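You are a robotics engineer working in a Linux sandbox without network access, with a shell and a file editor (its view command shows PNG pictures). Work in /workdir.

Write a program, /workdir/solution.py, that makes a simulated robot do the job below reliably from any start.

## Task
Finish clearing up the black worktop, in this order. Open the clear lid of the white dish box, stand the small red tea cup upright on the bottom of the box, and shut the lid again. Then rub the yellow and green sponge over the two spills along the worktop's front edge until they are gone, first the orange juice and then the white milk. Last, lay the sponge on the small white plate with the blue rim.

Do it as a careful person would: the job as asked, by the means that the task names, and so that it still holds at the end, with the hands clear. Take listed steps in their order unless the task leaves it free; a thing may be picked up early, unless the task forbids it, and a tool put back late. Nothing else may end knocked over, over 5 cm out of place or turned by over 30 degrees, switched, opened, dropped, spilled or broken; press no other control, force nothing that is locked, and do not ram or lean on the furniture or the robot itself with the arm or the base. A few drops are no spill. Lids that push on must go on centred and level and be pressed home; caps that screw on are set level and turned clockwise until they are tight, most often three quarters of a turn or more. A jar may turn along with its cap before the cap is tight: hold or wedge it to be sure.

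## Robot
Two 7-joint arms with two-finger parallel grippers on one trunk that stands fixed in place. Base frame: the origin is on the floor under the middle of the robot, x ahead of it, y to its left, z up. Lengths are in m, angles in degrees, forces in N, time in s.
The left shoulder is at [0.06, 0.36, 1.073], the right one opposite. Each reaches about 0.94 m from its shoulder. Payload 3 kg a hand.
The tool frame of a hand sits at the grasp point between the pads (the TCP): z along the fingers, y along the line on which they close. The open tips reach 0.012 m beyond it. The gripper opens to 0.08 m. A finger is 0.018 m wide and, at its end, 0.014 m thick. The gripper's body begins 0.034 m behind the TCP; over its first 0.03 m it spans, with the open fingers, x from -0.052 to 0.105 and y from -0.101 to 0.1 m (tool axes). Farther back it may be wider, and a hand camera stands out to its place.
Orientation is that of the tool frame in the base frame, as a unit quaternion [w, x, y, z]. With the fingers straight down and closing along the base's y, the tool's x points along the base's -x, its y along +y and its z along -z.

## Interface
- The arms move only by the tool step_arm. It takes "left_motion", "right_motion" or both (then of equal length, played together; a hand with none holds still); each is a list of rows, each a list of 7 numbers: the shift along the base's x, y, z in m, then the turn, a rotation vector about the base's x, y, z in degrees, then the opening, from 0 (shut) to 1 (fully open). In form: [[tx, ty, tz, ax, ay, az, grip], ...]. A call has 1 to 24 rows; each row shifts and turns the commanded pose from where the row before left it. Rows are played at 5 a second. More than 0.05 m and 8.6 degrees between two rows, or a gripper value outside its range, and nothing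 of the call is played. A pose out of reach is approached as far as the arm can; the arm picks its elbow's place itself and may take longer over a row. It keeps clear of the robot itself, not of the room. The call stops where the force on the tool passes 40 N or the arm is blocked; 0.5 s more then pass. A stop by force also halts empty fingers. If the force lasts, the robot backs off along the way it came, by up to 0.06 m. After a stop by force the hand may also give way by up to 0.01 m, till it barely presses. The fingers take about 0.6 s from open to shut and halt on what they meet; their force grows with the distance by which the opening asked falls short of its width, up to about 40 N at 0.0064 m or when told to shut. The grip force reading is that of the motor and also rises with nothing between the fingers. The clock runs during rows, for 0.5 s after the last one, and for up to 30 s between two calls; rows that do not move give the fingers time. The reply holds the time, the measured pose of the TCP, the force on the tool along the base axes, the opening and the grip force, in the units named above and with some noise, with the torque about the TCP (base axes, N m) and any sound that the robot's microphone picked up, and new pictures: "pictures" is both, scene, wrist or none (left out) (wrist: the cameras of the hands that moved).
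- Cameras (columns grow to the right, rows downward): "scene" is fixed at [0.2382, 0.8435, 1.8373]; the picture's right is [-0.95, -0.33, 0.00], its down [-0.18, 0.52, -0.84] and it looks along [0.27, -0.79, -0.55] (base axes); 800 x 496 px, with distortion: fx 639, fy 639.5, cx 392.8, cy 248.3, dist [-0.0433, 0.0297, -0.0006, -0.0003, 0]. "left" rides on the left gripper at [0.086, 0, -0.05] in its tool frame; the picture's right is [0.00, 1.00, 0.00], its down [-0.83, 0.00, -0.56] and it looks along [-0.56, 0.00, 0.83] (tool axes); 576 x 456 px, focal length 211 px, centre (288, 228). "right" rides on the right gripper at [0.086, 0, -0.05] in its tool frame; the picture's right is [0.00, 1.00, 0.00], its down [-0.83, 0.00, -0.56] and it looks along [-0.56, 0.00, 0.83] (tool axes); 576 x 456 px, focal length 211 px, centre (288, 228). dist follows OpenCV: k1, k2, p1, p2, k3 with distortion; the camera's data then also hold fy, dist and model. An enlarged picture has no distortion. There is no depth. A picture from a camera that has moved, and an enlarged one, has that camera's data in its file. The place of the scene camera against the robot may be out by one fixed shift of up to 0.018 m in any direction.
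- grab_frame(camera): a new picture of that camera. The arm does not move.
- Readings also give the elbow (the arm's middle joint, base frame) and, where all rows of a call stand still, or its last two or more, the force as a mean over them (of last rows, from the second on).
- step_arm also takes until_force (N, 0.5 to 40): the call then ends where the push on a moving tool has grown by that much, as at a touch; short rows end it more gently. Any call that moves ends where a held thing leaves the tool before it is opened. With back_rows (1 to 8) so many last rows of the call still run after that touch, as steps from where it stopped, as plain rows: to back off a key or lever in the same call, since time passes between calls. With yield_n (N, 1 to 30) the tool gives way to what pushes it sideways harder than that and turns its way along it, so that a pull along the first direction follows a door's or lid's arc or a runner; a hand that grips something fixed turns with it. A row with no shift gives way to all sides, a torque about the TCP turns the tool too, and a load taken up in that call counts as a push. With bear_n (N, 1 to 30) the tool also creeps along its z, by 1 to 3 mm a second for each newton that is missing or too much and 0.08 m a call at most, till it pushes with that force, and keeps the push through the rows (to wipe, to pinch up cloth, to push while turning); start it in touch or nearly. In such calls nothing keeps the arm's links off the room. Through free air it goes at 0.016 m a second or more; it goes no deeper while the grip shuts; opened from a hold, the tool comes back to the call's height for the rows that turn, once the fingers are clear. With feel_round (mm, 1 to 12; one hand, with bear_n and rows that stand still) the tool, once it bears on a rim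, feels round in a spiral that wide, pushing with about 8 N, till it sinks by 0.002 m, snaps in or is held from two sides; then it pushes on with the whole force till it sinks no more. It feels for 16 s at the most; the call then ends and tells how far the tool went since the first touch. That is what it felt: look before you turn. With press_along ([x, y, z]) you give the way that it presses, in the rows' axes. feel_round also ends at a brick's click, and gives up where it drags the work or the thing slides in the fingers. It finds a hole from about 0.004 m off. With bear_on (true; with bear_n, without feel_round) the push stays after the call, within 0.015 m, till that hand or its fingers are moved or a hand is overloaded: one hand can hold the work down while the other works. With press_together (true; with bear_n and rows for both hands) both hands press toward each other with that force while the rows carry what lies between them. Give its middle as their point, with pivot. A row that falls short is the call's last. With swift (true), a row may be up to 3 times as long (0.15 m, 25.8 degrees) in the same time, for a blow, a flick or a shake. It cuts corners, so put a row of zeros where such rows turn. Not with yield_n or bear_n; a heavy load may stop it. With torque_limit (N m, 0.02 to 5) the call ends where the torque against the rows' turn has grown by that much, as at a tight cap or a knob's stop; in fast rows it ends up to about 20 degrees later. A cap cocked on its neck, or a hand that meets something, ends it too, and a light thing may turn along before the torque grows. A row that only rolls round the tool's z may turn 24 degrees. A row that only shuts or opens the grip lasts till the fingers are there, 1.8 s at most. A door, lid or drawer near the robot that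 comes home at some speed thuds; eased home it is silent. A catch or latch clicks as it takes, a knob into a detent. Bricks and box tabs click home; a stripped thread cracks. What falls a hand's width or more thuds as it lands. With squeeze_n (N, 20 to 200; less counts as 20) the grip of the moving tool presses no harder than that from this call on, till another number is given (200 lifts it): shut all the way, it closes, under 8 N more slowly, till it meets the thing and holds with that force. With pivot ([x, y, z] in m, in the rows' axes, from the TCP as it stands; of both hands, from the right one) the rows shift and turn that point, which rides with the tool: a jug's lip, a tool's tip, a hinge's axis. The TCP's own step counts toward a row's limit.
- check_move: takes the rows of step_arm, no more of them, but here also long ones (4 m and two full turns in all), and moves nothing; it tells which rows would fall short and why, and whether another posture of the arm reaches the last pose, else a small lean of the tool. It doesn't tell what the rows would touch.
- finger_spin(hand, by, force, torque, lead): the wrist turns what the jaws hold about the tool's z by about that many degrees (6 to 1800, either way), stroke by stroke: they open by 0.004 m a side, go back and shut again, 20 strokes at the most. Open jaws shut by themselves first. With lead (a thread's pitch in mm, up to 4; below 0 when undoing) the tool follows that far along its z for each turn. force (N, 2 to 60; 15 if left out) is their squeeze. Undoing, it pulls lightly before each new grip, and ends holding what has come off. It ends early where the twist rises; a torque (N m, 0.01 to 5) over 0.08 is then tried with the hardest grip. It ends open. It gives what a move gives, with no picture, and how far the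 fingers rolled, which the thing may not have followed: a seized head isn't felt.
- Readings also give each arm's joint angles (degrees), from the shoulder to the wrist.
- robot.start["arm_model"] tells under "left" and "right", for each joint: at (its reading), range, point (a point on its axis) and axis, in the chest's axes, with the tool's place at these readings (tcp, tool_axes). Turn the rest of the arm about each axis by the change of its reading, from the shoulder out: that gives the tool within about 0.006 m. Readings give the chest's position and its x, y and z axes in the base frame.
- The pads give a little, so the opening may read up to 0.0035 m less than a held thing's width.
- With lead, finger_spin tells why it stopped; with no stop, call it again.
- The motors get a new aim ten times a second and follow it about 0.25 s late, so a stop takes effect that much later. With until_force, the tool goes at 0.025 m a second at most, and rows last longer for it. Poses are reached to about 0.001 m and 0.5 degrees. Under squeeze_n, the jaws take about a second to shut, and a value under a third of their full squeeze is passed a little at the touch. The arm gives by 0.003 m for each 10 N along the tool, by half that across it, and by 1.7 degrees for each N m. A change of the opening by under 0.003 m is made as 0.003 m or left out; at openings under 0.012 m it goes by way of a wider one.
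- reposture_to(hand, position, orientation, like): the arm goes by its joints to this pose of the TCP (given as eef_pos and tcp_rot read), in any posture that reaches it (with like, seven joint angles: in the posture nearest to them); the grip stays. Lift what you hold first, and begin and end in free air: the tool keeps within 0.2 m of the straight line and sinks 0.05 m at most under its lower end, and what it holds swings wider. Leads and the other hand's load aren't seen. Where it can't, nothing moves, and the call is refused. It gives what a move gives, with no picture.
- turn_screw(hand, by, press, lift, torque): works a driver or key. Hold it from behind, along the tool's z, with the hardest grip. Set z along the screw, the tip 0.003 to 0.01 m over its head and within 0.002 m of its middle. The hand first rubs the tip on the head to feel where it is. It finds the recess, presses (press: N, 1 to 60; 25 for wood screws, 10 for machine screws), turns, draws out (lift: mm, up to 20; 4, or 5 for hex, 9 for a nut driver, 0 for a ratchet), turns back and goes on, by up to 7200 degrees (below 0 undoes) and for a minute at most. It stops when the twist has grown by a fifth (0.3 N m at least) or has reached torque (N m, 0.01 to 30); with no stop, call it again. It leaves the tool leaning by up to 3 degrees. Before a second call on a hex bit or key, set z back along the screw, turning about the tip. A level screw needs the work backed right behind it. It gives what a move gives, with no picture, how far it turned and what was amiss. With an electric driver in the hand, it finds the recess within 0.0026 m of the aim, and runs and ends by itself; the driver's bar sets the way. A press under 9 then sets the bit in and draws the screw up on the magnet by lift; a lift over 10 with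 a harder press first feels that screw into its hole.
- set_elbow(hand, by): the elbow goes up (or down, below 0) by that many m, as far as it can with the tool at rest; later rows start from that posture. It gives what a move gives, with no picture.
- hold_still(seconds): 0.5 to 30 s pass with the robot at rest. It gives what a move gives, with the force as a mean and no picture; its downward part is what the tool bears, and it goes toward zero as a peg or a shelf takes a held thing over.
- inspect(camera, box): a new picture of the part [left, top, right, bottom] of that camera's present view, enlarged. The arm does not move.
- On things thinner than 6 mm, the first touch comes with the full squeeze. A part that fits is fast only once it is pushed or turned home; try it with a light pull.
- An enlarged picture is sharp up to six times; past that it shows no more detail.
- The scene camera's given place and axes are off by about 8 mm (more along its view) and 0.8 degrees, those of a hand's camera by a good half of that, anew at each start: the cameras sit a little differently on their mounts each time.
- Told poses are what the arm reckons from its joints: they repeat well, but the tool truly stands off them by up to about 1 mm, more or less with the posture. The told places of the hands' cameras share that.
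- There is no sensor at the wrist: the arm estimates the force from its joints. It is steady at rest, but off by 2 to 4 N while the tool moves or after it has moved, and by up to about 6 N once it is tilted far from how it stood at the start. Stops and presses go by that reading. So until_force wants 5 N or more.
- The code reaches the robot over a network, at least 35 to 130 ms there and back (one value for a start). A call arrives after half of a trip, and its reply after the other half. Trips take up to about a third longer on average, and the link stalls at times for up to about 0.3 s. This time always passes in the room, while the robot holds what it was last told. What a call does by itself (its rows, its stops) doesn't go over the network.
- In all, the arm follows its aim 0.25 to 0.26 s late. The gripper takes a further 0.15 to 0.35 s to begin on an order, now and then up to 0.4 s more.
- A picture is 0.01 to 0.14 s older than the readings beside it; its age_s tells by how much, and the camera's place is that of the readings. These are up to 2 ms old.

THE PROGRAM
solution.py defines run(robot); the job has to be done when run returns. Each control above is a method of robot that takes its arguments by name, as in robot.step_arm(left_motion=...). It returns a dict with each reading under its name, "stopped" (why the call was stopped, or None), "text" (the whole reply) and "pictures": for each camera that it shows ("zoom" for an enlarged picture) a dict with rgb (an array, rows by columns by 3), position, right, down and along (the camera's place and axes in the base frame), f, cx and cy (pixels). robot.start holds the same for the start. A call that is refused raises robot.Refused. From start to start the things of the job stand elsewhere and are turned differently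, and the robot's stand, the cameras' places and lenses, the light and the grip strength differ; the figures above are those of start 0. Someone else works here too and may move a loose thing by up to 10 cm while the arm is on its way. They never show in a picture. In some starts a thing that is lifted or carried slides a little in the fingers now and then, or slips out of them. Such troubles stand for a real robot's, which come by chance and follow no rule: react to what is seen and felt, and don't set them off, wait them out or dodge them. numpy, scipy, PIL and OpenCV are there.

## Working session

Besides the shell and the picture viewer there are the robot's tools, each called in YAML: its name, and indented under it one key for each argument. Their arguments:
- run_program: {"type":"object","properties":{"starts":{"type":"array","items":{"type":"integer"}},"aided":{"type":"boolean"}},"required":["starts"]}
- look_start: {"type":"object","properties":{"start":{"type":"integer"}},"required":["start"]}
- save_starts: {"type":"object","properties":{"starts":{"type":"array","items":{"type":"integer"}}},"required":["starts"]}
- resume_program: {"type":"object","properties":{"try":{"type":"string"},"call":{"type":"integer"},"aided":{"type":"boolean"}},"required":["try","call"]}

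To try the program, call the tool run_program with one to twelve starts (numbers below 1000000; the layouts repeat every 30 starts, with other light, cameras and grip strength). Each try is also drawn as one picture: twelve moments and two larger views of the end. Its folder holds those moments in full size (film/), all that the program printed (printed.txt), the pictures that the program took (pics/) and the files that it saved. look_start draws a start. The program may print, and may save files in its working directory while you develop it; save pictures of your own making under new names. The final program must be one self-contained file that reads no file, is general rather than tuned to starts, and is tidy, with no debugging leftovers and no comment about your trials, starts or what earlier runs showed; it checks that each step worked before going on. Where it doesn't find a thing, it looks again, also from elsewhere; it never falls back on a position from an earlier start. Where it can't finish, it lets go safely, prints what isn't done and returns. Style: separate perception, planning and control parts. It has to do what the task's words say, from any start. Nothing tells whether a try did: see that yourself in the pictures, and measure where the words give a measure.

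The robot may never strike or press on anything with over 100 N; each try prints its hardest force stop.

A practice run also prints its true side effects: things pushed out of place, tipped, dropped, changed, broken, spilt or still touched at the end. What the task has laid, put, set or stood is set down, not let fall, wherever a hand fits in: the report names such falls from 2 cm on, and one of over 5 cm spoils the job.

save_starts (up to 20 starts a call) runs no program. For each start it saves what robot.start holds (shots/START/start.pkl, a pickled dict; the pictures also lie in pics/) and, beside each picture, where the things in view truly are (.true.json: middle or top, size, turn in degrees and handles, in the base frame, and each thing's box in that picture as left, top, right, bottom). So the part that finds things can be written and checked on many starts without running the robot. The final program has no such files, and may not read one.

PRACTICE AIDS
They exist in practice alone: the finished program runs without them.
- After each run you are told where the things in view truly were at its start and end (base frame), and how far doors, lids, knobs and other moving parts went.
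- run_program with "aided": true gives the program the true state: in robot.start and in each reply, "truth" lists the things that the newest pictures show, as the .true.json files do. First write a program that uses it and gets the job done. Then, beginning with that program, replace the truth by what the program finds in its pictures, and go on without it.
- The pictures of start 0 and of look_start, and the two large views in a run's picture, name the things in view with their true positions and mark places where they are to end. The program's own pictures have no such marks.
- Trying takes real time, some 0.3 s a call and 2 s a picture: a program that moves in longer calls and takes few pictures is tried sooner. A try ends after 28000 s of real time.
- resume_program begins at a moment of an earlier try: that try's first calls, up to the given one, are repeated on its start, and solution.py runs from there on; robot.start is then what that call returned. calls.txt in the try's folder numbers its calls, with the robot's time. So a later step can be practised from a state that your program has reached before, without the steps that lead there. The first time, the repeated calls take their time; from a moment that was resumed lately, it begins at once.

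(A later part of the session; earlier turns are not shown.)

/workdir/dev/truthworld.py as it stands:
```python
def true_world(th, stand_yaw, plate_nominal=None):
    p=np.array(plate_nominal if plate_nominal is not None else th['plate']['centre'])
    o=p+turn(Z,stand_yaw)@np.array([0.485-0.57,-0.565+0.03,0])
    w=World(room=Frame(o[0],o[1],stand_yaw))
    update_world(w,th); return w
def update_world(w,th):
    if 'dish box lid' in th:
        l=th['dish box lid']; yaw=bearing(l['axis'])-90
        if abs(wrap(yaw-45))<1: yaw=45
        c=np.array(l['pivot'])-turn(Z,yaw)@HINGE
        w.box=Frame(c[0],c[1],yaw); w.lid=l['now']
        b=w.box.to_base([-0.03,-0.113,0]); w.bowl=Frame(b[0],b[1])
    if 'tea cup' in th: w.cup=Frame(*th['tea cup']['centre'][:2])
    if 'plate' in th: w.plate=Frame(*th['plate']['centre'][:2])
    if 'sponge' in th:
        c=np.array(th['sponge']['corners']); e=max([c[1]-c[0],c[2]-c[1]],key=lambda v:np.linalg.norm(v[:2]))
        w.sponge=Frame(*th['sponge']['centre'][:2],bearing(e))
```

```bash
cd /workdir && ls && wc -l src/*.py dev/*.py *.py && cat mkc.sh && cat src/00_head.py src/10_perception.py
```

```text
__pycache__
dev
fake.py
geo.py
last.sh
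mk.sh
mka.sh
mkc.sh
mont.py
off.py
pics
runs
shots
solution.py
src
start0
summ.py
t1.py
t2.py
t3.py
t4.py
t5.py
t6.py
v
   138 src/00_head.py
   148 src/10_perception.py
   314 src/20_planning.py
   254 src/25_motions.py
   126 src/30_control.py
   210 src/40_job.py
    47 dev/aid.py
    67 dev/base.py
    41 dev/collect.py
    30 dev/e1.py
    33 dev/e2.py
    20 dev/e3.py
    25 dev/e4.py
    15 dev/e5.py
    16 dev/fit.py
    18 dev/hv.py
    13 dev/kin0.py
    17 dev/truthworld.py
    46 fake.py
    30 geo.py
    12 mont.py
    19 off.py
  1248 solution.py
    10 summ.py
    18 t1.py
    11 t2.py
    25 t3.py
    13 t4.py
    14 t5.py
    15 t6.py
  2993 total
#!/bin/bash
cd /workdir; cat src/*.py dev/truthworld.py "$@" > solution.py; python3 -m py_compile solution.py
"""Clear the worktop: tea cup into the dish box, wipe up two spills, sponge onto the plate.

Parts: geometry and the model of the kitchen, perception, planning, control, and the job itself.
Lengths are in m and angles in degrees; places are in the robot's base frame unless said otherwise.
"""
import itertools
from dataclasses import dataclass, field, replace

import cv2
import numpy as np
from scipy import ndimage, optimize
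from scipy.spatial.transform import Rotation

# ======================================================================================
# Geometry and the model of the kitchen
# ======================================================================================

X, Y, Z = np.eye(3)
HANDS = ("left", "right")
FINGERS_DOWN = np.diag([-1.0, 1.0, -1.0])
MAX_OPENING = 0.08
CAMERA_PLACE = np.array([0.086, 0.0, -0.05])  # in the tool frame
CAMERA_LEAN = 34.2                            # of its view from the tool's z

TOP = 0.82  # height of the worktop
# Fixed furniture as (x range, y range, z range) in the room frame: its origin is on the floor under
# the inner corner of the worktop, x points at the wall behind the box and y runs along the front edge.
WALL_X = 0.615
FURNITURE = {
    "worktop": ((0.0, 0.7), (-0.7, 2.0), (0.0, TOP)),
    "sink top": ((-2.0, 0.0), (-0.7, 0.0), (0.0, TOP)),
    "wall": ((WALL_X, 1.0), (-0.7, 2.0), (0.0, 2.5)),
    "wall cupboard": ((0.285, 0.7), (-0.7, 0.49), (1.505, 2.5)),
    "cooker hood": ((0.105, 0.7), (0.63, 1.6), (1.54, 2.5)),
    "dish cupboard": ((0.31, 0.7), (-0.7, -0.015), (TOP, 1.37)),
    "hob board": ((0.078, 0.535), (0.617, 1.5), (TOP, 0.838)),
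    "hob": ((0.11, 0.56), (0.715, 1.5), (TOP, 0.95)),
    "glassware": ((0.08, 0.31), (-0.7, -0.24), (TOP, 1.2)),
    "tap": ((-1.2, -0.1), (-0.7, -0.3), (TOP, 1.3)),
}

# The dish box in its own frame: origin on the floor under its middle, x from the lid's tab to the hinge.
BOX_FLOOR = TOP + 0.005
BOX_FOOT = np.array([0.133, 0.195])    # half sizes of the bottom
BOX_MOUTH = np.array([0.150, 0.210])   # half sizes under the rim
RIM_HALF = np.array([0.166, 0.228])
RIM_Z, RIM_BAR = 0.989, 0.016
HINGE = np.array([0.150, 0.0, RIM_Z])
LID_HEIGHT, LID_TAPER = 0.138, 0.017
TAB_MIDDLE = np.array([-0.165, 0.0, 1.009])
TAB_HALF = np.array([0.0125, 0.045, 0.004])
BOWL_RADIUS, BOWL_TOP = 0.088, 0.905

CUP_RADIUS, CUP_FOOT, CUP_HEIGHT = 0.030, 0.016, 0.045
SPONGE_HALF = np.array([0.045, 0.030, 0.015])
PLATE_RADIUS, PLATE_TOP, PLATE_FLOOR = 0.075, 0.842, 0.829


def unit(v):
    return v / np.linalg.norm(v)


def turn(axis, degrees):
    """Rotation matrix about an axis."""
    return Rotation.from_rotvec(unit(np.asarray(axis, float)) * np.radians(degrees)).as_matrix()


def turn_between(start, end):
    """Rotation vector, in degrees, that takes one orientation to another."""
    return np.degrees(Rotation.from_matrix(end @ start.T).as_rotvec())


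def wrap(degrees, period=360.0):
    return (degrees + period / 2) % period - period / 2


def bearing(v):
    return float(np.degrees(np.arctan2(v[1], v[0])))


def at_height(point, z):
    return np.array([point[0], point[1], z], float)


def hand_axes(yaw, pitch=0.0, roll=0.0):
    """Tool orientation: fingers lean from straight down toward the bearing `yaw`, then roll about themselves."""
    return turn(Z, yaw) @ turn(Y, -pitch) @ FINGERS_DOWN @ turn(Z, roll)


@dataclass(frozen=True)
class Frame:
    """A place on the floor plan with a heading. Heights pass through unchanged."""
    x: float
    y: float
    yaw: float = 0.0

    @property
    def origin(self):
        return np.array([self.x, self.y, 0.0])

    @property
    def axes(self):
        return turn(Z, self.yaw)

    def to_base(self, points):
        return np.asarray(points, float) @ self.axes.T + self.origin

    def to_local(self, points):
        return (np.asarray(points, float) - self.origin) @ self.axes

    def moved(self, shift, by=0.0):
        return Frame(self.x + shift[0], self.y + shift[1], self.yaw + by)

    def distance(self, other):
        return float(np.hypot(self.x - other.x, self.y - other.y))


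def on_lid(points, angle):
    """Where points of the shut lid (box frame) lie when it is open by an angle."""
    return (np.asarray(points, float) - HINGE) @ turn(Y, angle).T + HINGE


@dataclass
class World:
    """What is known of the kitchen. A loose thing is None while it is in a hand or not found."""
    room: Frame = None
    box: Frame = None
    lid: float = 0.0
    bowl: Frame = None
    cup: Frame = None
    sponge: Frame = None
    plate: Frame = None
    spills: dict = field(default_factory=dict)  # name -> points on the worktop


class Failure(Exception):
    """A step could not be done."""


# ======================================================================================
# Perception: the hands' cameras, and fitting shapes to their pictures
# ======================================================================================

CAMERA_AXES = turn(Y, -CAMERA_LEAN) @ np.array([Y, -X, Z]).T  # right, down and along, in the tool frame


def sample(image, pixels):
    return ndimage.map_coordinates(image, [pixels[..., 1], pixels[..., 0]], order=1, mode="nearest")


class View:
    """A picture with the place of its camera. `clear` marks the pixels that the hand does not hide."""

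    def __init__(self, picture, place, axes, gains=1.0):
        self.rgb = picture["rgb"].astype(np.float32) * np.float32(gains)
        self.grey = cv2.GaussianBlur(self.rgb.mean(2), (0, 0), 0.6)
        self.place, self.axes = place, axes
        self.focal, self.centre = picture["f"], np.array([picture["cx"], picture["cy"]]) - 0.5
        self.clear = np.ones(self.grey.shape, np.uint8)
        self.clear[[0, 1, -2, -1]] = self.clear[:, [0, 1, -2, -1]] = 0

    def project(self, points):
        local = (np.asarray(points) - self.place) @ self.axes
        return self.centre + self.focal * local[..., :2] / local[..., 2:].clip(1e-3)

    def ground(self, pixels, z):
        """Where the rays through pixels meet a level plane."""
        flat = (np.asarray(pixels) - self.centre) / self.focal
        rays = np.concatenate([flat, np.ones_like(flat[..., :1])], -1) @ self.axes.T
        return self.place + rays * (z - self.place[2]) / rays[..., 2:].clip(max=-1e-3)

    def shows(self, pixels):
        return sample(self.clear, pixels) > 0

    def cover(self, bodies, margin=0):
        """Mask of the pixels that convex bodies cover, each given by its corners."""
        mask = np.zeros_like(self.clear)
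        for corners in bodies:
            pixels = self.project(corners).clip(-3000, 3000)
            cv2.fillConvexPoly(mask, cv2.convexHull(pixels.round().astype(np.int32)), 1)
        return cv2.dilate(mask, np.ones((2 * margin + 1, 2 * margin + 1), np.uint8)) > 0


def corners_of(*spans):
    return np.array(list(itertools.product(*spans)), float)


def edge(start, end, bright, count):
    """Samples (point, direction, way to the brighter side) along a straight edge."""
    start, end = np.asarray(start, float), np.asarray(end, float)
    return np.array([(point, unit(end - start), bright) for point in np.linspace(start, end, count)])


def placed(edges, axes, origin):
    out = edges @ axes.T
    out[:, 0] += origin
    return out


def across(view, edges):
    """Pixels of edge samples, and unit normals in the picture that point to their brighter side."""
    points, along, bright = np.moveaxis(edges, -2, 0)
    pixels = view.project(points)
    normals = (view.project(points + 1e-3 * along) - pixels)[..., ::-1] * [1, -1]
    normals *= np.sign(((view.project(points + 1e-3 * bright) - pixels) * normals).sum(-1, keepdims=True))
    return pixels, normals / (np.linalg.norm(normals, axis=-1, keepdims=True) + 1e-9)


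def contrast(view, edges, reach):
    """For each edge sample, how much brighter its bright side is (-1 to 1); 0 where it is hidden."""
    pixels, normals = across(view, edges)
    bright, dark = sample(view.grey, pixels + reach * normals), sample(view.grey, pixels - reach * normals)
    return (bright - dark) / (bright + dark + 30) * view.shows(pixels)


def fit_edges(views, model, guess, spread, reaches=(6, 3, 2)):
    """Move a model's edges onto the edges in pictures.

    model(values, view) gives the edge samples; `spread` is how far the values may be from the guess.
    Gives the values, and the share of the samples in sight that found their edge.
    """
    values, share = np.array(guess, float), 0.0
    for reach in reaches:
        steps, rows, gaps, seen = np.arange(-reach - 1, reach + 1.01, 0.25), [], [], 0
        for view in views:
            edges = model(values, view)
            pixels, normals = across(view, edges)
            line = pixels[:, None] + steps[:, None] * normals[:, None]
            profile = sample(view.grey, line)
            rise = (profile[:, 8:] - profile[:, :-8]) / np.sqrt((profile[:, 8:] + profile[:, :-8] + 30) * 250)
            best = (rise * (1 - 0.4 * (steps[4:-4] / reach) ** 2)).argmax(1)
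            visible = view.shows(line).all(1)
            found = visible & (rise[np.arange(len(best)), best] > 0.03)
            moved = [view.project(model(values + delta, view)[:, 0]) for delta in np.diag(spread) / 100]
            rows.append(np.stack([((m - pixels) * normals).sum(1) * 100 for m in moved], 1)[found])
            gaps.append(steps[4:-4][best][found])
            seen += visible.sum()
        rows, gaps = np.concatenate(rows), np.concatenate(gaps)
        change = np.zeros(len(values))
        for scale in np.geomspace(reach, 0.6, 5):
            weighted = rows.T / (1 + ((gaps - rows @ change) / scale) ** 2)
            change = np.linalg.solve(weighted @ rows + np.eye(len(values)), weighted @ gaps + (guess - values) / spread)
        values = values + change * spread
        share = (np.abs(gaps - rows @ change) < 1.2).sum() / max(seen, 20)
    return values, share


class Camera:
    """A hand's camera. How it truly sits on its mount is measured on the fingers that it sees."""

    def __init__(self, picture, opening):
        fingers = [np.concatenate([edge((0.0088, side * (opening / 2 + PAD[0]), -0.004),
                                        (0.0088, side * (opening / 2 + PAD[0]), 0.0095), side * Y, 14),
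                                   edge((0.007, side * (opening / 2 + PAD[1]), PAD[2]),
                                        (-0.006, side * (opening / 2 + PAD[1]), PAD[2]), side * Y, 14)])
                   for side in (-1, 1)]
        edges = np.concatenate(fingers)
        view = View(picture, CAMERA_PLACE, CAMERA_AXES)

        def model(values, _):
            twist = Rotation.from_rotvec(np.radians(values[3:])).as_matrix().T
            return placed(edges, twist, CAMERA_PLACE - twist @ (CAMERA_PLACE + values[:3]))

        shifts = corners_of(*[np.arange(-0.012, 0.0121, 0.001)] * 3)
        tried = edges - shifts[:, None, None] * np.array([1, 0, 0])[:, None]
        shift = shifts[np.minimum(contrast(view, tried, 2.0), 0.35).sum(1).argmax()]
        values, self.share = fit_edges([view], model, [*shift, 0, 0, 0], np.array([0.004] * 3 + [0.4] * 3), (3, 2, 2))
        self.shift, self.twist = values[:3], Rotation.from_rotvec(np.radians(values[3:])).as_matrix()
        pixels, normals = across(view, model(values, view))
        white = np.median([sample(view.rgb[..., c], pixels + 4 * normals) for c in range(3)], 1)
        self.gains = white.mean() / white

    def view(self, picture, opening):
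        tool = np.array([picture["right"], picture["down"], picture["along"]]).T @ CAMERA_AXES.T
        tcp = picture["position"] - tool @ CAMERA_PLACE
        view = View(picture, picture["position"] + tool @ self.shift, tool @ self.twist @ CAMERA_AXES, self.gains)
        view.tcp, view.tool = tcp, tool
        tip = corners_of((-0.009, 0.009), (-0.001, 0.014), (-0.009, 0.012))
        shank = np.concatenate([corners_of((-0.01, 0.01), (0.005, 0.017), [-0.009]),
                                corners_of((-0.011, 0.011), (0.0, 0.028), [-0.036])])
        hand = [(part + opening / 2 * Y) * [1, side, 1] for part in (tip, shank) for side in (-1, 1)]
        hand.append(corners_of((0.0, 0.022), (-0.1, 0.1), (-0.045, -0.034)))
        view.clear[view.cover([tcp + part @ tool.T for part in hand], 3)] = 0
        return view

PAD=[0.009,0.0077,-0.0062]
```

```bash
cd /workdir && cat src/20_planning.py src/25_motions.py
```

```text
# ======================================================================================
# Planning: the arm's kinematics, room to move, and the search for paths
# ======================================================================================

def _hand_spheres():
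    """Spheres (x, y, z, radius) that cover the gripper's body, its camera and the wrist, in the tool frame."""
    spheres = [(x, y, -0.044, 0.008) for x in (-0.014, 0.014) for y in np.linspace(-0.095, 0.095, 9)]
    spheres += [(0.0, y, z, r) for y in np.linspace(-0.081, 0.081, 6) for z, r in ((-0.060, 0.022), (-0.086, 0.024))]
    spheres += [(0.0, y, -0.128, 0.022) for y in (-0.072, -0.05, 0.055, 0.084)]
    spheres += [(-0.041, y, z, 0.013) for y in (-0.012, 0.012) for z in (-0.058, -0.075)]
    spheres += [(0.092, 0.0, -0.067, 0.022), (0.058, 0.0, -0.087, 0.009)]
    spheres += [(0.0, 0.0, z, 0.046) for z in (-0.135, -0.17, -0.21, -0.25)]
    return np.array(spheres)


HAND_SPHERES = _hand_spheres()
FINGER_SPHERES = np.array([(0.0, 0.007, 0.002, 0.009), (0.0, 0.014, -0.020, 0.011)])
NO_LOAD = np.zeros((0, 4))
HAND_MARGIN, ARM_MARGIN = 0.004, 0.010


def carried(spheres, tcp, tool):
    """Centres (poses, spheres, 3) and radii of spheres that ride on the tool."""
    return tcp[:, None] + spheres[:, :3] @ tool.transpose(0, 2, 1), spheres[:, 3]


class Chain:
    """Kinematics of one arm, for many postures at once (rows of seven joint angles)."""

    def __init__(self, model, chest):
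        self.zero = np.array(model["at"], float)
        self.low, self.high = np.array(model["range"], float).T
        self.points = np.array(model["point"]) + chest
        self.axes = np.array([unit(np.array(a)) for a in model["axis"]])
        self.tcp = np.array(model["tcp"]) + chest
        self.tool = Rotation.from_matrix(np.array(model["tool_axes"]).T).as_matrix()
        self.cross = np.array([np.cross(np.eye(3), a) for a in self.axes])
        self.shoulder = self.points[0]

    def forward(self, q):
        """Joint places, joint axes, TCP and tool axes."""
        angle = np.radians(np.atleast_2d(q) - self.zero)
        rot, shift = np.eye(3)[None], np.zeros((len(angle), 3))
        places, axes = np.empty((2, len(angle), 7, 3))
        for i, (point, k) in enumerate(zip(self.points, self.cross)):
            places[:, i], axes[:, i] = rot @ point + shift, rot @ self.axes[i]
            a = angle[:, i, None, None]
            rot = rot @ (np.eye(3) + np.sin(a) * k + (1 - np.cos(a)) * (k @ k))
            shift = places[:, i] - rot @ point
        return places, axes, rot @ self.tcp + shift, rot @ self.tool

    def pose(self, q):
        _, _, tcp, tool = self.forward(q)
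        return tcp[0], tool[0]

    def approach(self, q, place, axes, steps, damping=1e-5):
        """Least joint motion toward a pose, as the arm itself moves. Gives the postures and what is left over."""
        q = np.array(q, float)
        for step in range(steps + 1):
            joints, hinges, tcp, tool = self.forward(q)
            twist = Rotation.from_matrix(axes @ tool.transpose(0, 2, 1)).as_rotvec()
            error = np.concatenate([place - tcp, twist], 1)
            if step == steps:
                return q, np.linalg.norm(error * [1, 1, 1, 0.1, 0.1, 0.1], axis=1)
            jac = np.concatenate([np.cross(hinges, tcp[:, None] - joints), hinges], 2)
            gram = jac.transpose(0, 2, 1) @ jac + damping * np.eye(6)
            move = np.degrees(jac @ np.linalg.solve(gram, error[..., None]))[..., 0]
            move /= np.maximum(1.0, np.abs(move).max(1, keepdims=True) / 35.0)
            q = np.clip(q + move, self.low, self.high)

    def seeds(self, place, axes):
        """Postures with the elbow at several places, from which to solve for poses: (poses, seeds, 7)."""
        sense = np.sign(self.axes[0, 2])
        facing = np.degrees(np.arctan2(*(place - self.shoulder)[:, 1::-1].T)) * sense
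        swings = [(0, 0, 0), (35, -20, -35), (-35, -20, 35), (35, 25, -35), (-35, 25, 35), (70, -45, -75),
                  (-70, -45, 75), (70, 45, -75), (-70, 45, 75)]
        q = np.tile([0.0, 0.0, 0.0, 110.0, 0.0, 55.0, 0.0], (len(place), len(swings), 1))
        q[..., :3] = swings
        q[..., 0] += facing[:, None]
        _, hinges, _, tool = self.forward(q.reshape(-1, 7))
        wanted = np.repeat(axes, len(swings), 0)
        sine = sum(np.einsum("ni,ni->n", np.cross(tool[..., k], wanted[..., k]), hinges[:, 6]) for k in (0, 1))
        cosine = sum(np.einsum("ni,ni->n", tool[..., k], wanted[..., k]) for k in (0, 1))
        middle = (self.low[6] + self.high[6]) / 2
        q[..., 6] = (wrap(np.degrees(np.arctan2(sine, cosine)) - middle) + middle).reshape(q.shape[:2])
        return np.clip(q, self.low + 5, self.high - 5)

    def strain(self, q):
        """0 for an easy posture, 1 or more where a joint is too near its end or the arm too straight."""
        room = np.minimum(q - self.low, self.high - q)
        easy = np.array([38.0, 22.0, 38.0, 12.0, 38.0, 18.0, 38.0])
        least = np.array([18.0, 6.0, 18.0, 4.0, 18.0, 4.0, 10.0])
        stretched = (52.0 - q[:, 3]) / 16.0
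        return np.maximum(((easy - room) / (easy - least)).max(1), stretched).clip(0)

    def spheres(self, q):
        """Centres (postures, spheres, 3) and radii that cover the arm, from the wrist to the shoulder."""
        joints, hinges, tcp, tool = self.forward(q)
        shoulder, upper, elbow, wrist = joints[:, 0], joints[:, 2], joints[:, 3], joints[:, 4]
        along = hinges[:, 4] * np.sign(np.einsum("ni,ni->n", hinges[:, 4], wrist - elbow))[:, None]
        side = hinges[:, 5]
        arm = [(wrist + side * s, 0.057) for s in (0.0, 0.04, 0.07)]
        arm += [((wrist + tcp - 0.207 * tool[..., 2]) / 2, 0.05)]
        arm += [(wrist - along * a + side * s, r) for a, s, r in (
            (0.06, 0.09, 0.034), (0.10, 0.085, 0.032), (0.14, 0.075, 0.032), (0.18, 0.045, 0.05),
            (0.22, 0.0, 0.06), (0.27, 0.0, 0.06), (0.32, 0.0, 0.06))]
        arm += [(elbow + hinges[:, 3] * s, 0.06) for s in (-0.06, 0.0, 0.06)]
        arm += [(shoulder + (upper - shoulder) * t, 0.063) for t in (0.8, 0.6, 0.4)]
        return np.stack([c for c, _ in arm], 1), np.array([r for _, r in arm])

    def body(self, q):
        """The same for the hand and the arm together."""
        _, _, tcp, tool = self.forward(q)
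        return tuple(np.concatenate(parts, axis) for parts, axis in
                     zip(zip(carried(HAND_SPHERES[18:], tcp, tool), self.spheres(q)), (1, 0)))


def slab(frame, middle, half, lean=np.eye(3)):
    """A block (middle, axes, half sizes) that is given in a frame."""
    return frame.to_base(middle), frame.axes @ lean, np.asarray(half, float)


def sloping_walls(low_half, low_z, high_half, high_z, thickness):
    """The four walls of a tub or a dome as (middle, half sizes, lean)."""
    for axis, sign in itertools.product((0, 1), (-1, 1)):
        spread = high_half[axis] - low_half[axis]
        middle, half = (low_z + high_z) / 2 * Z, np.full(3, np.hypot(high_z - low_z, spread) / 2)
        middle[axis] = sign * ((low_half[axis] + high_half[axis]) / 2 - thickness / 2)
        half[axis], half[1 - axis] = thickness / 2, (low_half[1 - axis] + high_half[1 - axis]) / 2
        yield middle, half, turn((Y, -X)[axis], sign * np.degrees(np.arctan2(spread, high_z - low_z)))


def solids(world):
    """The kitchen as lists of blocks by name, and of upright drums (middle, radius, half height) by name."""
    blocks = {name: [slab(world.room, np.mean(span, 1), np.ptp(span, axis=1) / 2)] for name, span in FURNITURE.items()}
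    box = world.box
    blocks["box"] = [slab(box, *wall) for wall in sloping_walls(BOX_FOOT, TOP, BOX_MOUTH, RIM_Z, 0.005)]
    blocks["rim"] = [slab(box, *wall) for wall in sloping_walls(RIM_HALF, RIM_Z - RIM_BAR, RIM_HALF, RIM_Z, 0.014)]
    crown, crown_z = BOX_MOUTH - LID_TAPER, RIM_Z + LID_HEIGHT
    panes = list(sloping_walls(BOX_MOUTH, RIM_Z, crown, crown_z, 0.004))
    panes += [((crown_z - 0.002) * Z, (*crown, 0.002), np.eye(3)), (TAB_MIDDLE, TAB_HALF, np.eye(3))]
    blocks["lid"] = [slab(box, on_lid(middle, world.lid), half, turn(Y, world.lid) @ lean)
                     for middle, half, lean in panes]
    if world.sponge:
        blocks["sponge"] = [slab(world.sponge, (TOP + SPONGE_HALF[2]) * Z, SPONGE_HALF)]
    drums = {}
    for name, radius, top in (("cup", CUP_RADIUS, TOP + CUP_HEIGHT + 0.005), ("plate", PLATE_RADIUS, PLATE_TOP),
                              ("bowl", BOWL_RADIUS, BOWL_TOP)):
        thing = getattr(world, name)
        if thing:
            drums[name] = (at_height(thing.origin, (TOP + top) / 2), radius, (top - TOP) / 2)
    return blocks, drums


class Space:
    """Room to move: the kitchen, the other arm, and what the fingers hold and may touch."""

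    def __init__(self, world, other_arm, opening=MAX_OPENING, touch=(), load=NO_LOAD):
        blocks, self.drums = solids(world)
        self.other_arm, self.touch = other_arm, touch
        finger = FINGER_SPHERES + [0, opening / 2, 0, 0]
        self.tips = np.concatenate([finger, finger * [1, -1, 1, 1], load])
        names, parts = zip(*[(name, part) for name in blocks for part in blocks[name]])
        self.touchable = np.array([name in touch for name in names])
        self.axes = np.concatenate([axes for _, axes, _ in parts], 1).astype(np.float32)
        self.offset = np.concatenate([middle @ axes for middle, axes, _ in parts]).astype(np.float32)
        self.half = np.concatenate([half for _, _, half in parts]).astype(np.float32)

    def distance(self, points, touching=False):
        """Distance from points (..., 3) to the nearest thing."""
        flat = points.reshape(-1, 3).astype(np.float32)
        out = np.abs(flat @ self.axes - self.offset) - self.half
        x, y, z = out[:, 0::3], out[:, 1::3], out[:, 2::3]
        gap = np.sqrt(x.clip(0) ** 2 + y.clip(0) ** 2 + z.clip(0) ** 2) + np.maximum(np.maximum(x, y), z).clip(max=0)
        gap = (gap[:, ~self.touchable] if touching else gap).min(1)
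        for name, (middle, radius, half) in self.drums.items():
            if not (touching and name in self.touch):
                side = np.hypot(flat[:, 0] - middle[0], flat[:, 1] - middle[1]) - radius
                over = np.abs(flat[:, 2] - middle[2]) - half
                gap = np.minimum(gap, np.hypot(side.clip(0), over.clip(0)) + np.maximum(side, over).clip(max=0))
        return gap.reshape(points.shape[:-1])

    def in_sight(self, eye, target, width=0.02):
        line = target + np.linspace(0.06, np.linalg.norm(eye - target), 20)[:, None] * unit(eye - target)
        return self.distance(line).min() > width

    def hand_room(self, tcp, tool):
        """For each tool pose, the room that the hand has beyond its safety margin; below 0 it is too tight."""
        (body, body_radii), (tips, tip_radii) = carried(HAND_SPHERES, tcp, tool), carried(self.tips, tcp, tool)
        return np.minimum((self.distance(body) - body_radii).min(1) - HAND_MARGIN,
                          (self.distance(tips, touching=True) - tip_radii).min(1) - HAND_MARGIN / 2)

    def arm_room(self, chain, q):
        """The same for the arm at each posture, against the kitchen and the robot itself."""
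        def gap(a, a_radii, b, b_radii):
            squares = (a ** 2).sum(2)[..., None] + (b ** 2).sum(-1)[..., None, :] - 2 * a @ np.swapaxes(b, -1, -2)
            return (np.sqrt(squares.clip(0)) - a_radii[:, None] - b_radii).min((1, 2))

        centres, radii = chain.body(q)
        first = len(HAND_SPHERES) - 18
        arm, near, gripper = slice(first, None), slice(0, first + 4), slice(0, first - 4)
        forearm, upper_arm = slice(first + 4, first + 11), slice(-3, None)
        column = chain.shoulder + np.array([0.03, -0.05, -0.13, -0.21, -0.29])[:, None] * Z
        return np.min([(self.distance(centres[:, arm]) - radii[arm]).min(1) - ARM_MARGIN,
                       gap(centres, radii, *self.other_arm) - 0.035,
                       gap(centres[:, near], radii[near], column, np.array([0.115, 0.1, 0.075, 0.075, 0.1])),
                       gap(centres[:, near], radii[near], centres[:, upper_arm], radii[upper_arm]),
                       gap(centres[:, gripper], radii[gripper], centres[:, forearm], radii[forearm])], 0)

    def clearance(self, chain, q):
        return np.minimum(self.hand_room(*chain.forward(q)[2:]), self.arm_room(chain, q))


@dataclass
class Option:
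    """One way to do a step: tool poses (place, axes) to pass through, and how little it is liked."""
    poses: list
    cost: float = 0.0
    note: object = None
    posture: np.ndarray = None    # where the arm is to start it from
    final: np.ndarray = None      # and where it ends up
    clearance: float = 0.0


def best_options(chain, options, spaces, now, reposture=True, least=0.0, count=4):
    """The best options that the arm can follow, best first.

    spaces[i] is the room on the way to pose i. With `reposture` the arm may take any posture for the first
    pose, else it goes there straight from the posture `now`.
    """
    if not options:
        return []
    places = np.array([[place for place, _ in o.poses] for o in options])
    axes = np.array([[tool for _, tool in o.poses] for o in options])
    roomy = np.min([space.hand_room(places[:, i], axes[:, i]) for i, space in enumerate(spaces)], 0) >= least
    if not roomy.any():
        return []
    options, places, axes = list(itertools.compress(options, roomy)), places[roomy], axes[roomy]
    if reposture:
        seeds = np.concatenate([chain.seeds(places[:, 0], axes[:, 0]), np.tile(now, (len(options), 1, 1))], 1)
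        which = np.repeat(np.arange(len(options)), seeds.shape[1])
        q, error = chain.approach(seeds.reshape(-1, 7), places[which, 0], axes[which, 0], 14, damping=1e-3)
        ok = (error < 0.002) & (chain.strain(q) < 1)
        q, which = q[ok], which[ok]
        _, distinct = np.unique(np.c_[which, np.round(q[:, [0, 2, 4]] / 14)], axis=0, return_index=True)
        q, which = q[distinct], which[distinct]
        places, axes = (np.concatenate([a[:, :1], a], 1) for a in (places, axes))
    else:
        which, q = np.arange(len(options)), np.tile(now, (len(options), 1))
        places, axes = (np.concatenate([np.repeat(a[None, None], len(options), 0), b], 1)
                        for a, b in zip(chain.pose(now), (places, axes)))
    first, room, strain = q.copy(), np.full(len(q), np.inf), np.zeros(len(q))
    for leg, space in enumerate(spaces):
        shift = places[:, leg + 1] - places[:, leg]
        twist = Rotation.from_matrix(axes[:, leg + 1] @ axes[:, leg].transpose(0, 2, 1)).as_rotvec()
        steps = int(np.ceil(max(np.linalg.norm(shift, axis=1).max() / 0.03,
                                np.linalg.norm(twist, axis=1).max() / 0.2, 0.5)))
        for t in np.arange(1, steps + 1) / steps:
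            if not len(q):
                return []
            place, tool = places[:, leg] + shift * t, Rotation.from_rotvec(twist * t).as_matrix() @ axes[:, leg]
< truncated lines 263-280 >
...y([start, goal]))

    def room(a, b):
        """How far each of the lines a -> b stays above the room it needs; less is needed near the two ends."""
        a, b = np.broadcast_arrays(np.atleast_2d(a), np.atleast_2d(b))
        t = np.linspace(0, 1, int(np.abs(b - a).max() / 4) + 2)[:, None, None]
        q = (a + (b - a) * t).reshape(-1, 7)
        need = np.min([np.full(len(q), 0.02)] + [end - 0.001 + np.abs(q - posture).max(1) * 0.0008
                                                 for end, posture in zip(ends, (start, goal))], 0)
        return (space.clearance(chain, q) - need).reshape(len(t), -1).min(0)

    if room(start, goal)[0] >= 0:
        return [goal]
    trees = [[[start]], [[goal]]]
    for spread in (12, 20, 30, 30, 40, 40, 50, 50):
        vias = start + (goal - start) * rng.uniform(0, 1, (150, 1)) + rng.normal(0, spread, (150, 7))
        vias = vias[chain.strain(vias) < 1]
        vias = vias[space.clearance(chain, vias) > 0.03][:30] if len(vias) else vias
        if not len(vias):
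            continue
        reached = []
        for tree in trees:
            routes = [min(tree, key=lambda r: np.abs(r[-1] - via).sum() + 40 * len(r)) for via in vias]
            free = room(np.array([r[-1] for r in routes]), vias) >= 0
            reached.append([r + [via] if ok else None for r, via, ok in zip(routes, vias, free)])
            tree += [r for r in reached[-1] if r]
        whole = [a[1:] + b[-2::-1] for a, b in zip(*reached) if a and b]
        if whole:
            return min(whole, key=lambda r: np.abs(np.diff([start] + r, axis=0)).max(1).sum())
    return None


def tightness(room):
    return 3 * (1 - room.clip(max=0.02) / 0.02) ** 2


# ======================================================================================
# Planning: the tool paths of the single steps
# ======================================================================================

PARKED = np.array([-10.0, -35.0, 0.0, 95.0, 0.0, 120.0, -10.0])
LID_OPEN = 76.0
CUP_GRIP = 0.031                   # height of the TCP over the foot of the cup
SPONGE_GRIP = 0.021                # and over the underside of the sponge
SPONGE_SQUEEZED, DRAG_OPENING = 0.036, 0.024
CARRY_Z, SKIM_Z = RIM_Z + 0.06, TOP + 0.10
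SPONGE_WIPES = np.array([0.038, 0.023])  # half sizes of the patch that the sponge is sure to wipe

# The two shut fingertips, as points in the tool frame; their front edges are rounded.
FINGERTIPS = np.array([(sx * x, sy * 0.013, z) for sx in (-1, 1) for sy in (-1, 1) for x, z in
                       [(0.006, 0.0105), (0.008, 0.0095)] + [(0.0087, z) for z in np.arange(0.008, -0.03, -0.001)]])
TAB_EDGE = TAB_MIDDLE[0] - TAB_HALF[0]
SPONGE_OUTLINE = np.array([(x, y, 0.0) for x in np.linspace(-0.037, 0.037, 7) for y in (-0.022, 0.0, 0.022)
                           if y or abs(x) > 0.03])


def raised(pose, by):
    return pose[0] + by * Z, pose[1]


def withdrawn(pose, by):
    """The pose drawn back along the fingers."""
    return pose[0] - by * pose[1][:, 2], pose[1]


def camera_pose(eye, yaw, tilt):
    """Tool pose that puts the hand's camera at `eye`, looking `tilt` degrees up from straight down toward `yaw`."""
    axes = hand_axes(yaw, tilt - CAMERA_LEAN)
    return eye - axes @ CAMERA_PLACE, axes


def look_options(target, yaw, distance, space, beyond=8.0, avoid=()):
    """Poses from which the camera sees a place, a little above the middle of its picture."""
    options = []
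    for scale, tilt, swing in itertools.product((0.8, 1.0, 1.25, 1.6), (4, 16, 28, 42), np.arange(-75, 76, 25)):
        eye = target - distance * scale * hand_axes(yaw + swing, tilt)[:, 2]
        if space.in_sight(eye, target) and all(np.linalg.norm(eye - other) > distance / 2 for other in avoid):
            cost = 2 * abs(np.log(scale)) + abs(tilt - 16) / 30 + abs(swing) / 100
            options.append(Option([camera_pose(eye, yaw + swing, tilt + beyond)], cost))
    return options


def survey_options(box, facing, avoid=()):
    """Poses from which the camera sees the box, the whole swing of its lid and the worktop before it."""
    options = []
    for back, z, swing in itertools.product((0.39, 0.35, 0.44), (1.33, 1.28, 1.38), (0, -15, 15, -30, 30)):
        eye = at_height(box.origin - back * turn(Z, facing + swing)[:, 0], z)
        if all(np.linalg.norm(eye - other) > 0.08 for other in avoid):
            options.append(Option([camera_pose(eye, facing + swing, 50.0)],
                                  8 * abs(back - 0.39) + 8 * abs(z - 1.33) + abs(swing) / 30))
    return options


def tab_pose(box, angle, axes, side, depth, gap=0.0):
    """Tool pose in which the shut fingertips lie `depth` behind the tab's edge, under it (side -1) or on it (+1)."""
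    tips = FINGERTIPS @ (turn(Y, -angle) @ box.axes.T @ axes).T
    x = TAB_EDGE + depth - tips[:, 0].max()
    engaged = tips[tips[:, 0] + x >= TAB_EDGE + min(0.001, depth - 0.006)]
    z = TAB_MIDDLE[2] + side * (TAB_HALF[2] + gap) - side * (side * engaged[:, 2]).min()
    return box.to_base(on_lid([x, 0.0, z], angle)), axes


def lid_stages(start, end):
    """(lid angle, depth behind the tab's edge, gap to the tab) from coming up to the tab until leaving it."""
    shallow, deep = 0.009, 0.019
    stages = [(start, deep, 0.012)]
    if start < 7 < end:  # beside the rim there is room for the very tips only; they go deeper without load
        stages = [(start, shallow, 0.012), (start, shallow, 0), (8, shallow, 0), (8, shallow, 0.013), (8, deep, 0.011)]
        start = 8
    stages += [(angle, deep, 0) for angle in np.linspace(start, end, int(np.ceil(abs(end - start) / 6)) + 1)]
    return stages + [(end, deep, 0.012)]


def lid_poses(box, start, end, style):
    """Tool poses that swing the lid: clear of the tab, through the stages, and clear of it again."""
    shut, wide = np.array(style)
    poses = []
    for angle, depth, gap in lid_stages(start, end):
        yaw, pitch = shut + (wide - shut) * angle / 80
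        poses.append(tab_pose(box, angle, hand_axes(box.yaw + yaw, pitch), 1 if end < start else -1, depth, gap))
    return [withdrawn(poses[0], 0.06)] + poses + [withdrawn(poses[-1], 0.06)]


def lid_options(box, start, end):
    """Ways to swing the lid; a style is the hand's (yaw, pitch) with the lid shut and with it wide open."""
    styles = itertools.product(itertools.product((-16, -8, 0, 8, 16), (42, 50, 60, 70)),
                               itertools.product((-25, 0, 25), (56, 64, 74)))
    return [Option(lid_poses(box, start, end, (shut, wide)),
                   abs(shut[0]) / 40 + abs(wide[0]) / 60 + max(0, 55 - shut[1]) / 25, (shut, wide))
            for shut, wide in styles]


def held_spheres(points, radius, pitch):
    """Spheres in the tool frame for a held thing, from its points about the TCP as it stood when it was taken."""
    return np.c_[np.asarray(points) @ hand_axes(0, pitch), np.full(len(points), radius)]


def cup_load(pitch):
    ring = [(0.018 * np.cos(a), 0.018 * np.sin(a), 0.003) for a in np.arange(8) * np.pi / 4]
    return np.concatenate([held_spheres(ring, 0.012, pitch), held_spheres([-0.015 * Z], CUP_FOOT, pitch)])


def sponge_load(pitch):
    return held_spheres(SPONGE_OUTLINE - (SPONGE_GRIP - 0.008) * Z, 0.008, pitch)


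def pick_poses(grip):
    """Over a thing, round it, and lifted again."""
    over = withdrawn(raised(grip, 0.04), 0.04)
    return [over, raised(grip, 0.03), grip, raised(grip, 0.03), over]


def cup_pick_options(cup, facing):
    return [Option(pick_poses((at_height(cup.origin, TOP + CUP_GRIP), hand_axes(facing + yaw, pitch))),
                   pitch / 30, (yaw, pitch))
            for yaw, pitch in itertools.product(np.arange(-60, 61, 15), (8, 15, 22, 30))]


def cup_place_options(box, bowl, pitch):
    """Poses over a free spot of the box's bottom, down on it, and up again."""
    options = []
    for x, y in itertools.product(np.arange(-0.04, 0.07, 0.02), np.arange(-0.12, 0.13, 0.02)):
        spot = box.to_base([x, y, BOX_FLOOR + CUP_GRIP])
        if not bowl or bowl.distance(Frame(*spot[:2])) > BOWL_RADIUS + CUP_RADIUS + 0.03:
            for yaw in np.arange(-90, 91, 15):
                down = spot, hand_axes(box.yaw + yaw, pitch)
                options.append(Option([(at_height(spot, CARRY_Z), down[1]), down], 2 * np.hypot(x, y), (x, y, yaw)))
    return options


def sponge_pick_options(sponge, pitches=(10, 14, 18)):
    grip = at_height(sponge.origin, TOP + SPONGE_GRIP)
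    return [Option(pick_poses((grip, hand_axes(sponge.yaw + flip, pitch))), abs(pitch - 14) / 15, (flip, pitch))
            for flip, pitch in itertools.product((0, 180), pitches)]


def sponge_room(space, sponges):
    """How far each of some places of the sponge is from the things round it."""
    outlines = np.array([sponge.to_base(SPONGE_OUTLINE + (TOP + 0.012) * Z) for sponge in sponges])
    return space.distance(outlines, touching=True).min(1) - 0.008


def slide_goals(sponge, room, space, wet):
    """Places to which the sponge can be slid in a straight line and where it can then be turned freely."""
    least = min(sponge_room(space, [sponge])[0] - 0.002, 0.004)
    goals = []
    for shift in itertools.product(np.arange(-0.26, 0.11, 0.02), np.arange(-0.12, 0.121, 0.008)):
        way = [sponge.moved(room.axes[:2, :2] @ shift * t) for t in (0.25, 0.5, 0.75, 1.0)]
        if room.to_local(way[-1].origin)[0] < 0.07 or sponge_room(space, way).min() < least:
            continue
        if len(wet) and min(np.linalg.norm(wet[:, :2] - at.origin[:2], axis=1).min() for at in way) < 0.06:
            continue
        turned = [way[-1].moved((0, 0), by) for by in np.arange(-90, 91, 15)]
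        free = sponge_room(space, turned) > 0.004
        goals += [turned[i] for i in range(len(turned)) if free[min(i, 6):max(i, 6) + 1].all()]
    return goals


def handy_goals(chain, sponge, goals, space, now):
    """Of the places to which the sponge may be slid, the few at which an arm takes it best, each with its cost."""
    by_heading = {}
    for goal in goals:
        for option in sponge_pick_options(goal, (14,)):
            cost = 3 * goal.distance(sponge) + abs(goal.yaw - sponge.yaw) / 120
            by_heading.setdefault((goal.yaw, option.note), []).append(replace(option, cost=cost, note=goal))
    promising = []
    for options in by_heading.values():
        tcp, tool = (np.array([o.poses[2][k] for o in options]) for k in (0, 1))
        stretch = np.linalg.norm(tcp - 0.21 * tool[..., 2] - chain.shoulder, axis=1)
        cost = [o.cost for o in options] + tightness(space.hand_room(tcp, tool)) + 15 * (stretch - 0.66).clip(0)
        promising += [options[i] for i in np.argsort(cost)[:6]]
    best = {}
    for option in best_options(chain, promising, [space] * 5, now, least=0.004, count=300):
        best.setdefault(option.note.yaw, (option.note, option.cost))
    handy = list(best.values())[:4]
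    for goal, cost in handy[:1]:  # and steps on the way there, in case one slide cannot do it all
        if goal.distance(sponge) > 0.05:
            handy += [(sponge.moved((goal.origin - sponge.origin) * part), cost + 4 - 2 * part) for part in (0.5, 1.0)]
    return handy


def slide_options(sponge, goal, facing):
    """Poses that press two fingertips on the sponge, slide it to a goal, turn it there and let it go."""
    def pressing(at, yaw, pitch, roll):
        axes = hand_axes(yaw, pitch, roll)
        tips = FINGERTIPS @ axes.T
        lowest = tips[tips[:, 2] < tips[:, 2].min() + 0.003].mean(0)
        return at_height(at.origin, TOP + 2 * SPONGE_HALF[2] - 0.004) - lowest, axes

    options, by = [], goal.yaw - sponge.yaw
    for yaw, pitch, roll in itertools.product(facing + np.arange(-90, 91, 15), (10, 20, 30, 40, 50), (0, 180)):
        first, last = pressing(sponge, yaw, pitch, roll), pressing(goal, yaw + by, pitch, roll)
        options.append(Option([withdrawn(raised(first, 0.04), 0.04), raised(first, 0.02), first,
                               pressing(goal, yaw, pitch, roll), last, raised(last, 0.06)], pitch / 40, goal))
    return options


def wipe_options(spill, room, space, pitch):
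    """Strokes along the worktop's edge that cover a spill. Each begins on the plate's side and leads away from it."""
    local = room.to_local(spill)[:, :2]
    low, high = local.min(0), local.max(0)
    ys = np.arange(low[1] - 0.012, high[1] + 0.012, 0.002)
    options = []
    for yaw, inset in itertools.product((0, -15, 15, -30, 30, -45, 45), (0.024, 0.034)):
        axes = hand_axes(room.yaw + yaw, pitch)
        first, last = max(low[0] + inset, 0.03), max(high[0] - inset, 0.03)
        strokes, swept = [], []
        for x in np.linspace(first, last, 3) if last > first + 0.006 else [(first + last) / 2] * 3:
            for x in x - np.arange(0, 0.03, 0.004):
                places = room.to_base(np.c_[np.full(len(ys), x), ys, np.full(len(ys), TOP + SPONGE_GRIP)])
                runs, count = ndimage.label(space.hand_room(places, np.tile(axes, (len(ys), 1, 1))) > 0.001)
                if count:
                    swept.append(places[runs == 1 + np.bincount(runs)[1:].argmax()])
                    strokes.append(swept[-1][[-1, 0]])
                    break
        if len(strokes) < 3:
            continue
        offsets = (spill[:, None] - np.concatenate(swept)[::2]) @ turn(Z, room.yaw + yaw)[:, :2]
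        missed = 1 - (np.abs(offsets) < SPONGE_WIPES).all(2).any(1).mean()
        points = []
        for begin, end in strokes:
            corner = begin + unit(end - begin + 1e-9) * min(0.012, np.linalg.norm(end - begin))
            points += [corner, begin, end, begin, corner]
        poses = [(point, axes) for point in points[1:]]
        options.append(Option([raised(poses[0], 0.06)] + poses + [raised(poses[-1], 0.06)],
                              25 * missed + abs(yaw) / 40 + 40 * (inset - 0.024), (yaw, missed)))
    return options


def sponge_place_options(plate, facing, pitch):
    options = []
    for yaw in np.arange(-75, 76, 15):
        down = at_height(plate.origin, PLATE_FLOOR + SPONGE_GRIP), hand_axes(facing + yaw, pitch)
        options.append(Option([withdrawn(raised(down, 0.05), 0.03), raised(down, 0.03), down], abs(yaw) / 60, yaw))
    return options


def carry_routes(start, goal, room):
    """Lists of three poses that lead from a pose toward a goal: straight, or along the worktop's front strip."""
    height = max(min(start[0][2], goal[0][2]), SKIM_Z)
    lifted = at_height(start[0], max(start[0][2], SKIM_Z)), start[1]
    routes = [[start] * 3]
    for lane in (0.06, 0.03):
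        enter, leave = (room.to_base([lane, room.to_local(pose[0])[1], height]) for pose in (start, goal))
        routes.append([lifted, (enter, start[1]), (leave, goal[1])])
        routes.append([lifted, (enter, goal[1]), (leave, goal[1])])
        routes.append([lifted, (enter, start[1]), (at_height(enter, max(goal[0][2], height)), start[1])])
    return routes
```

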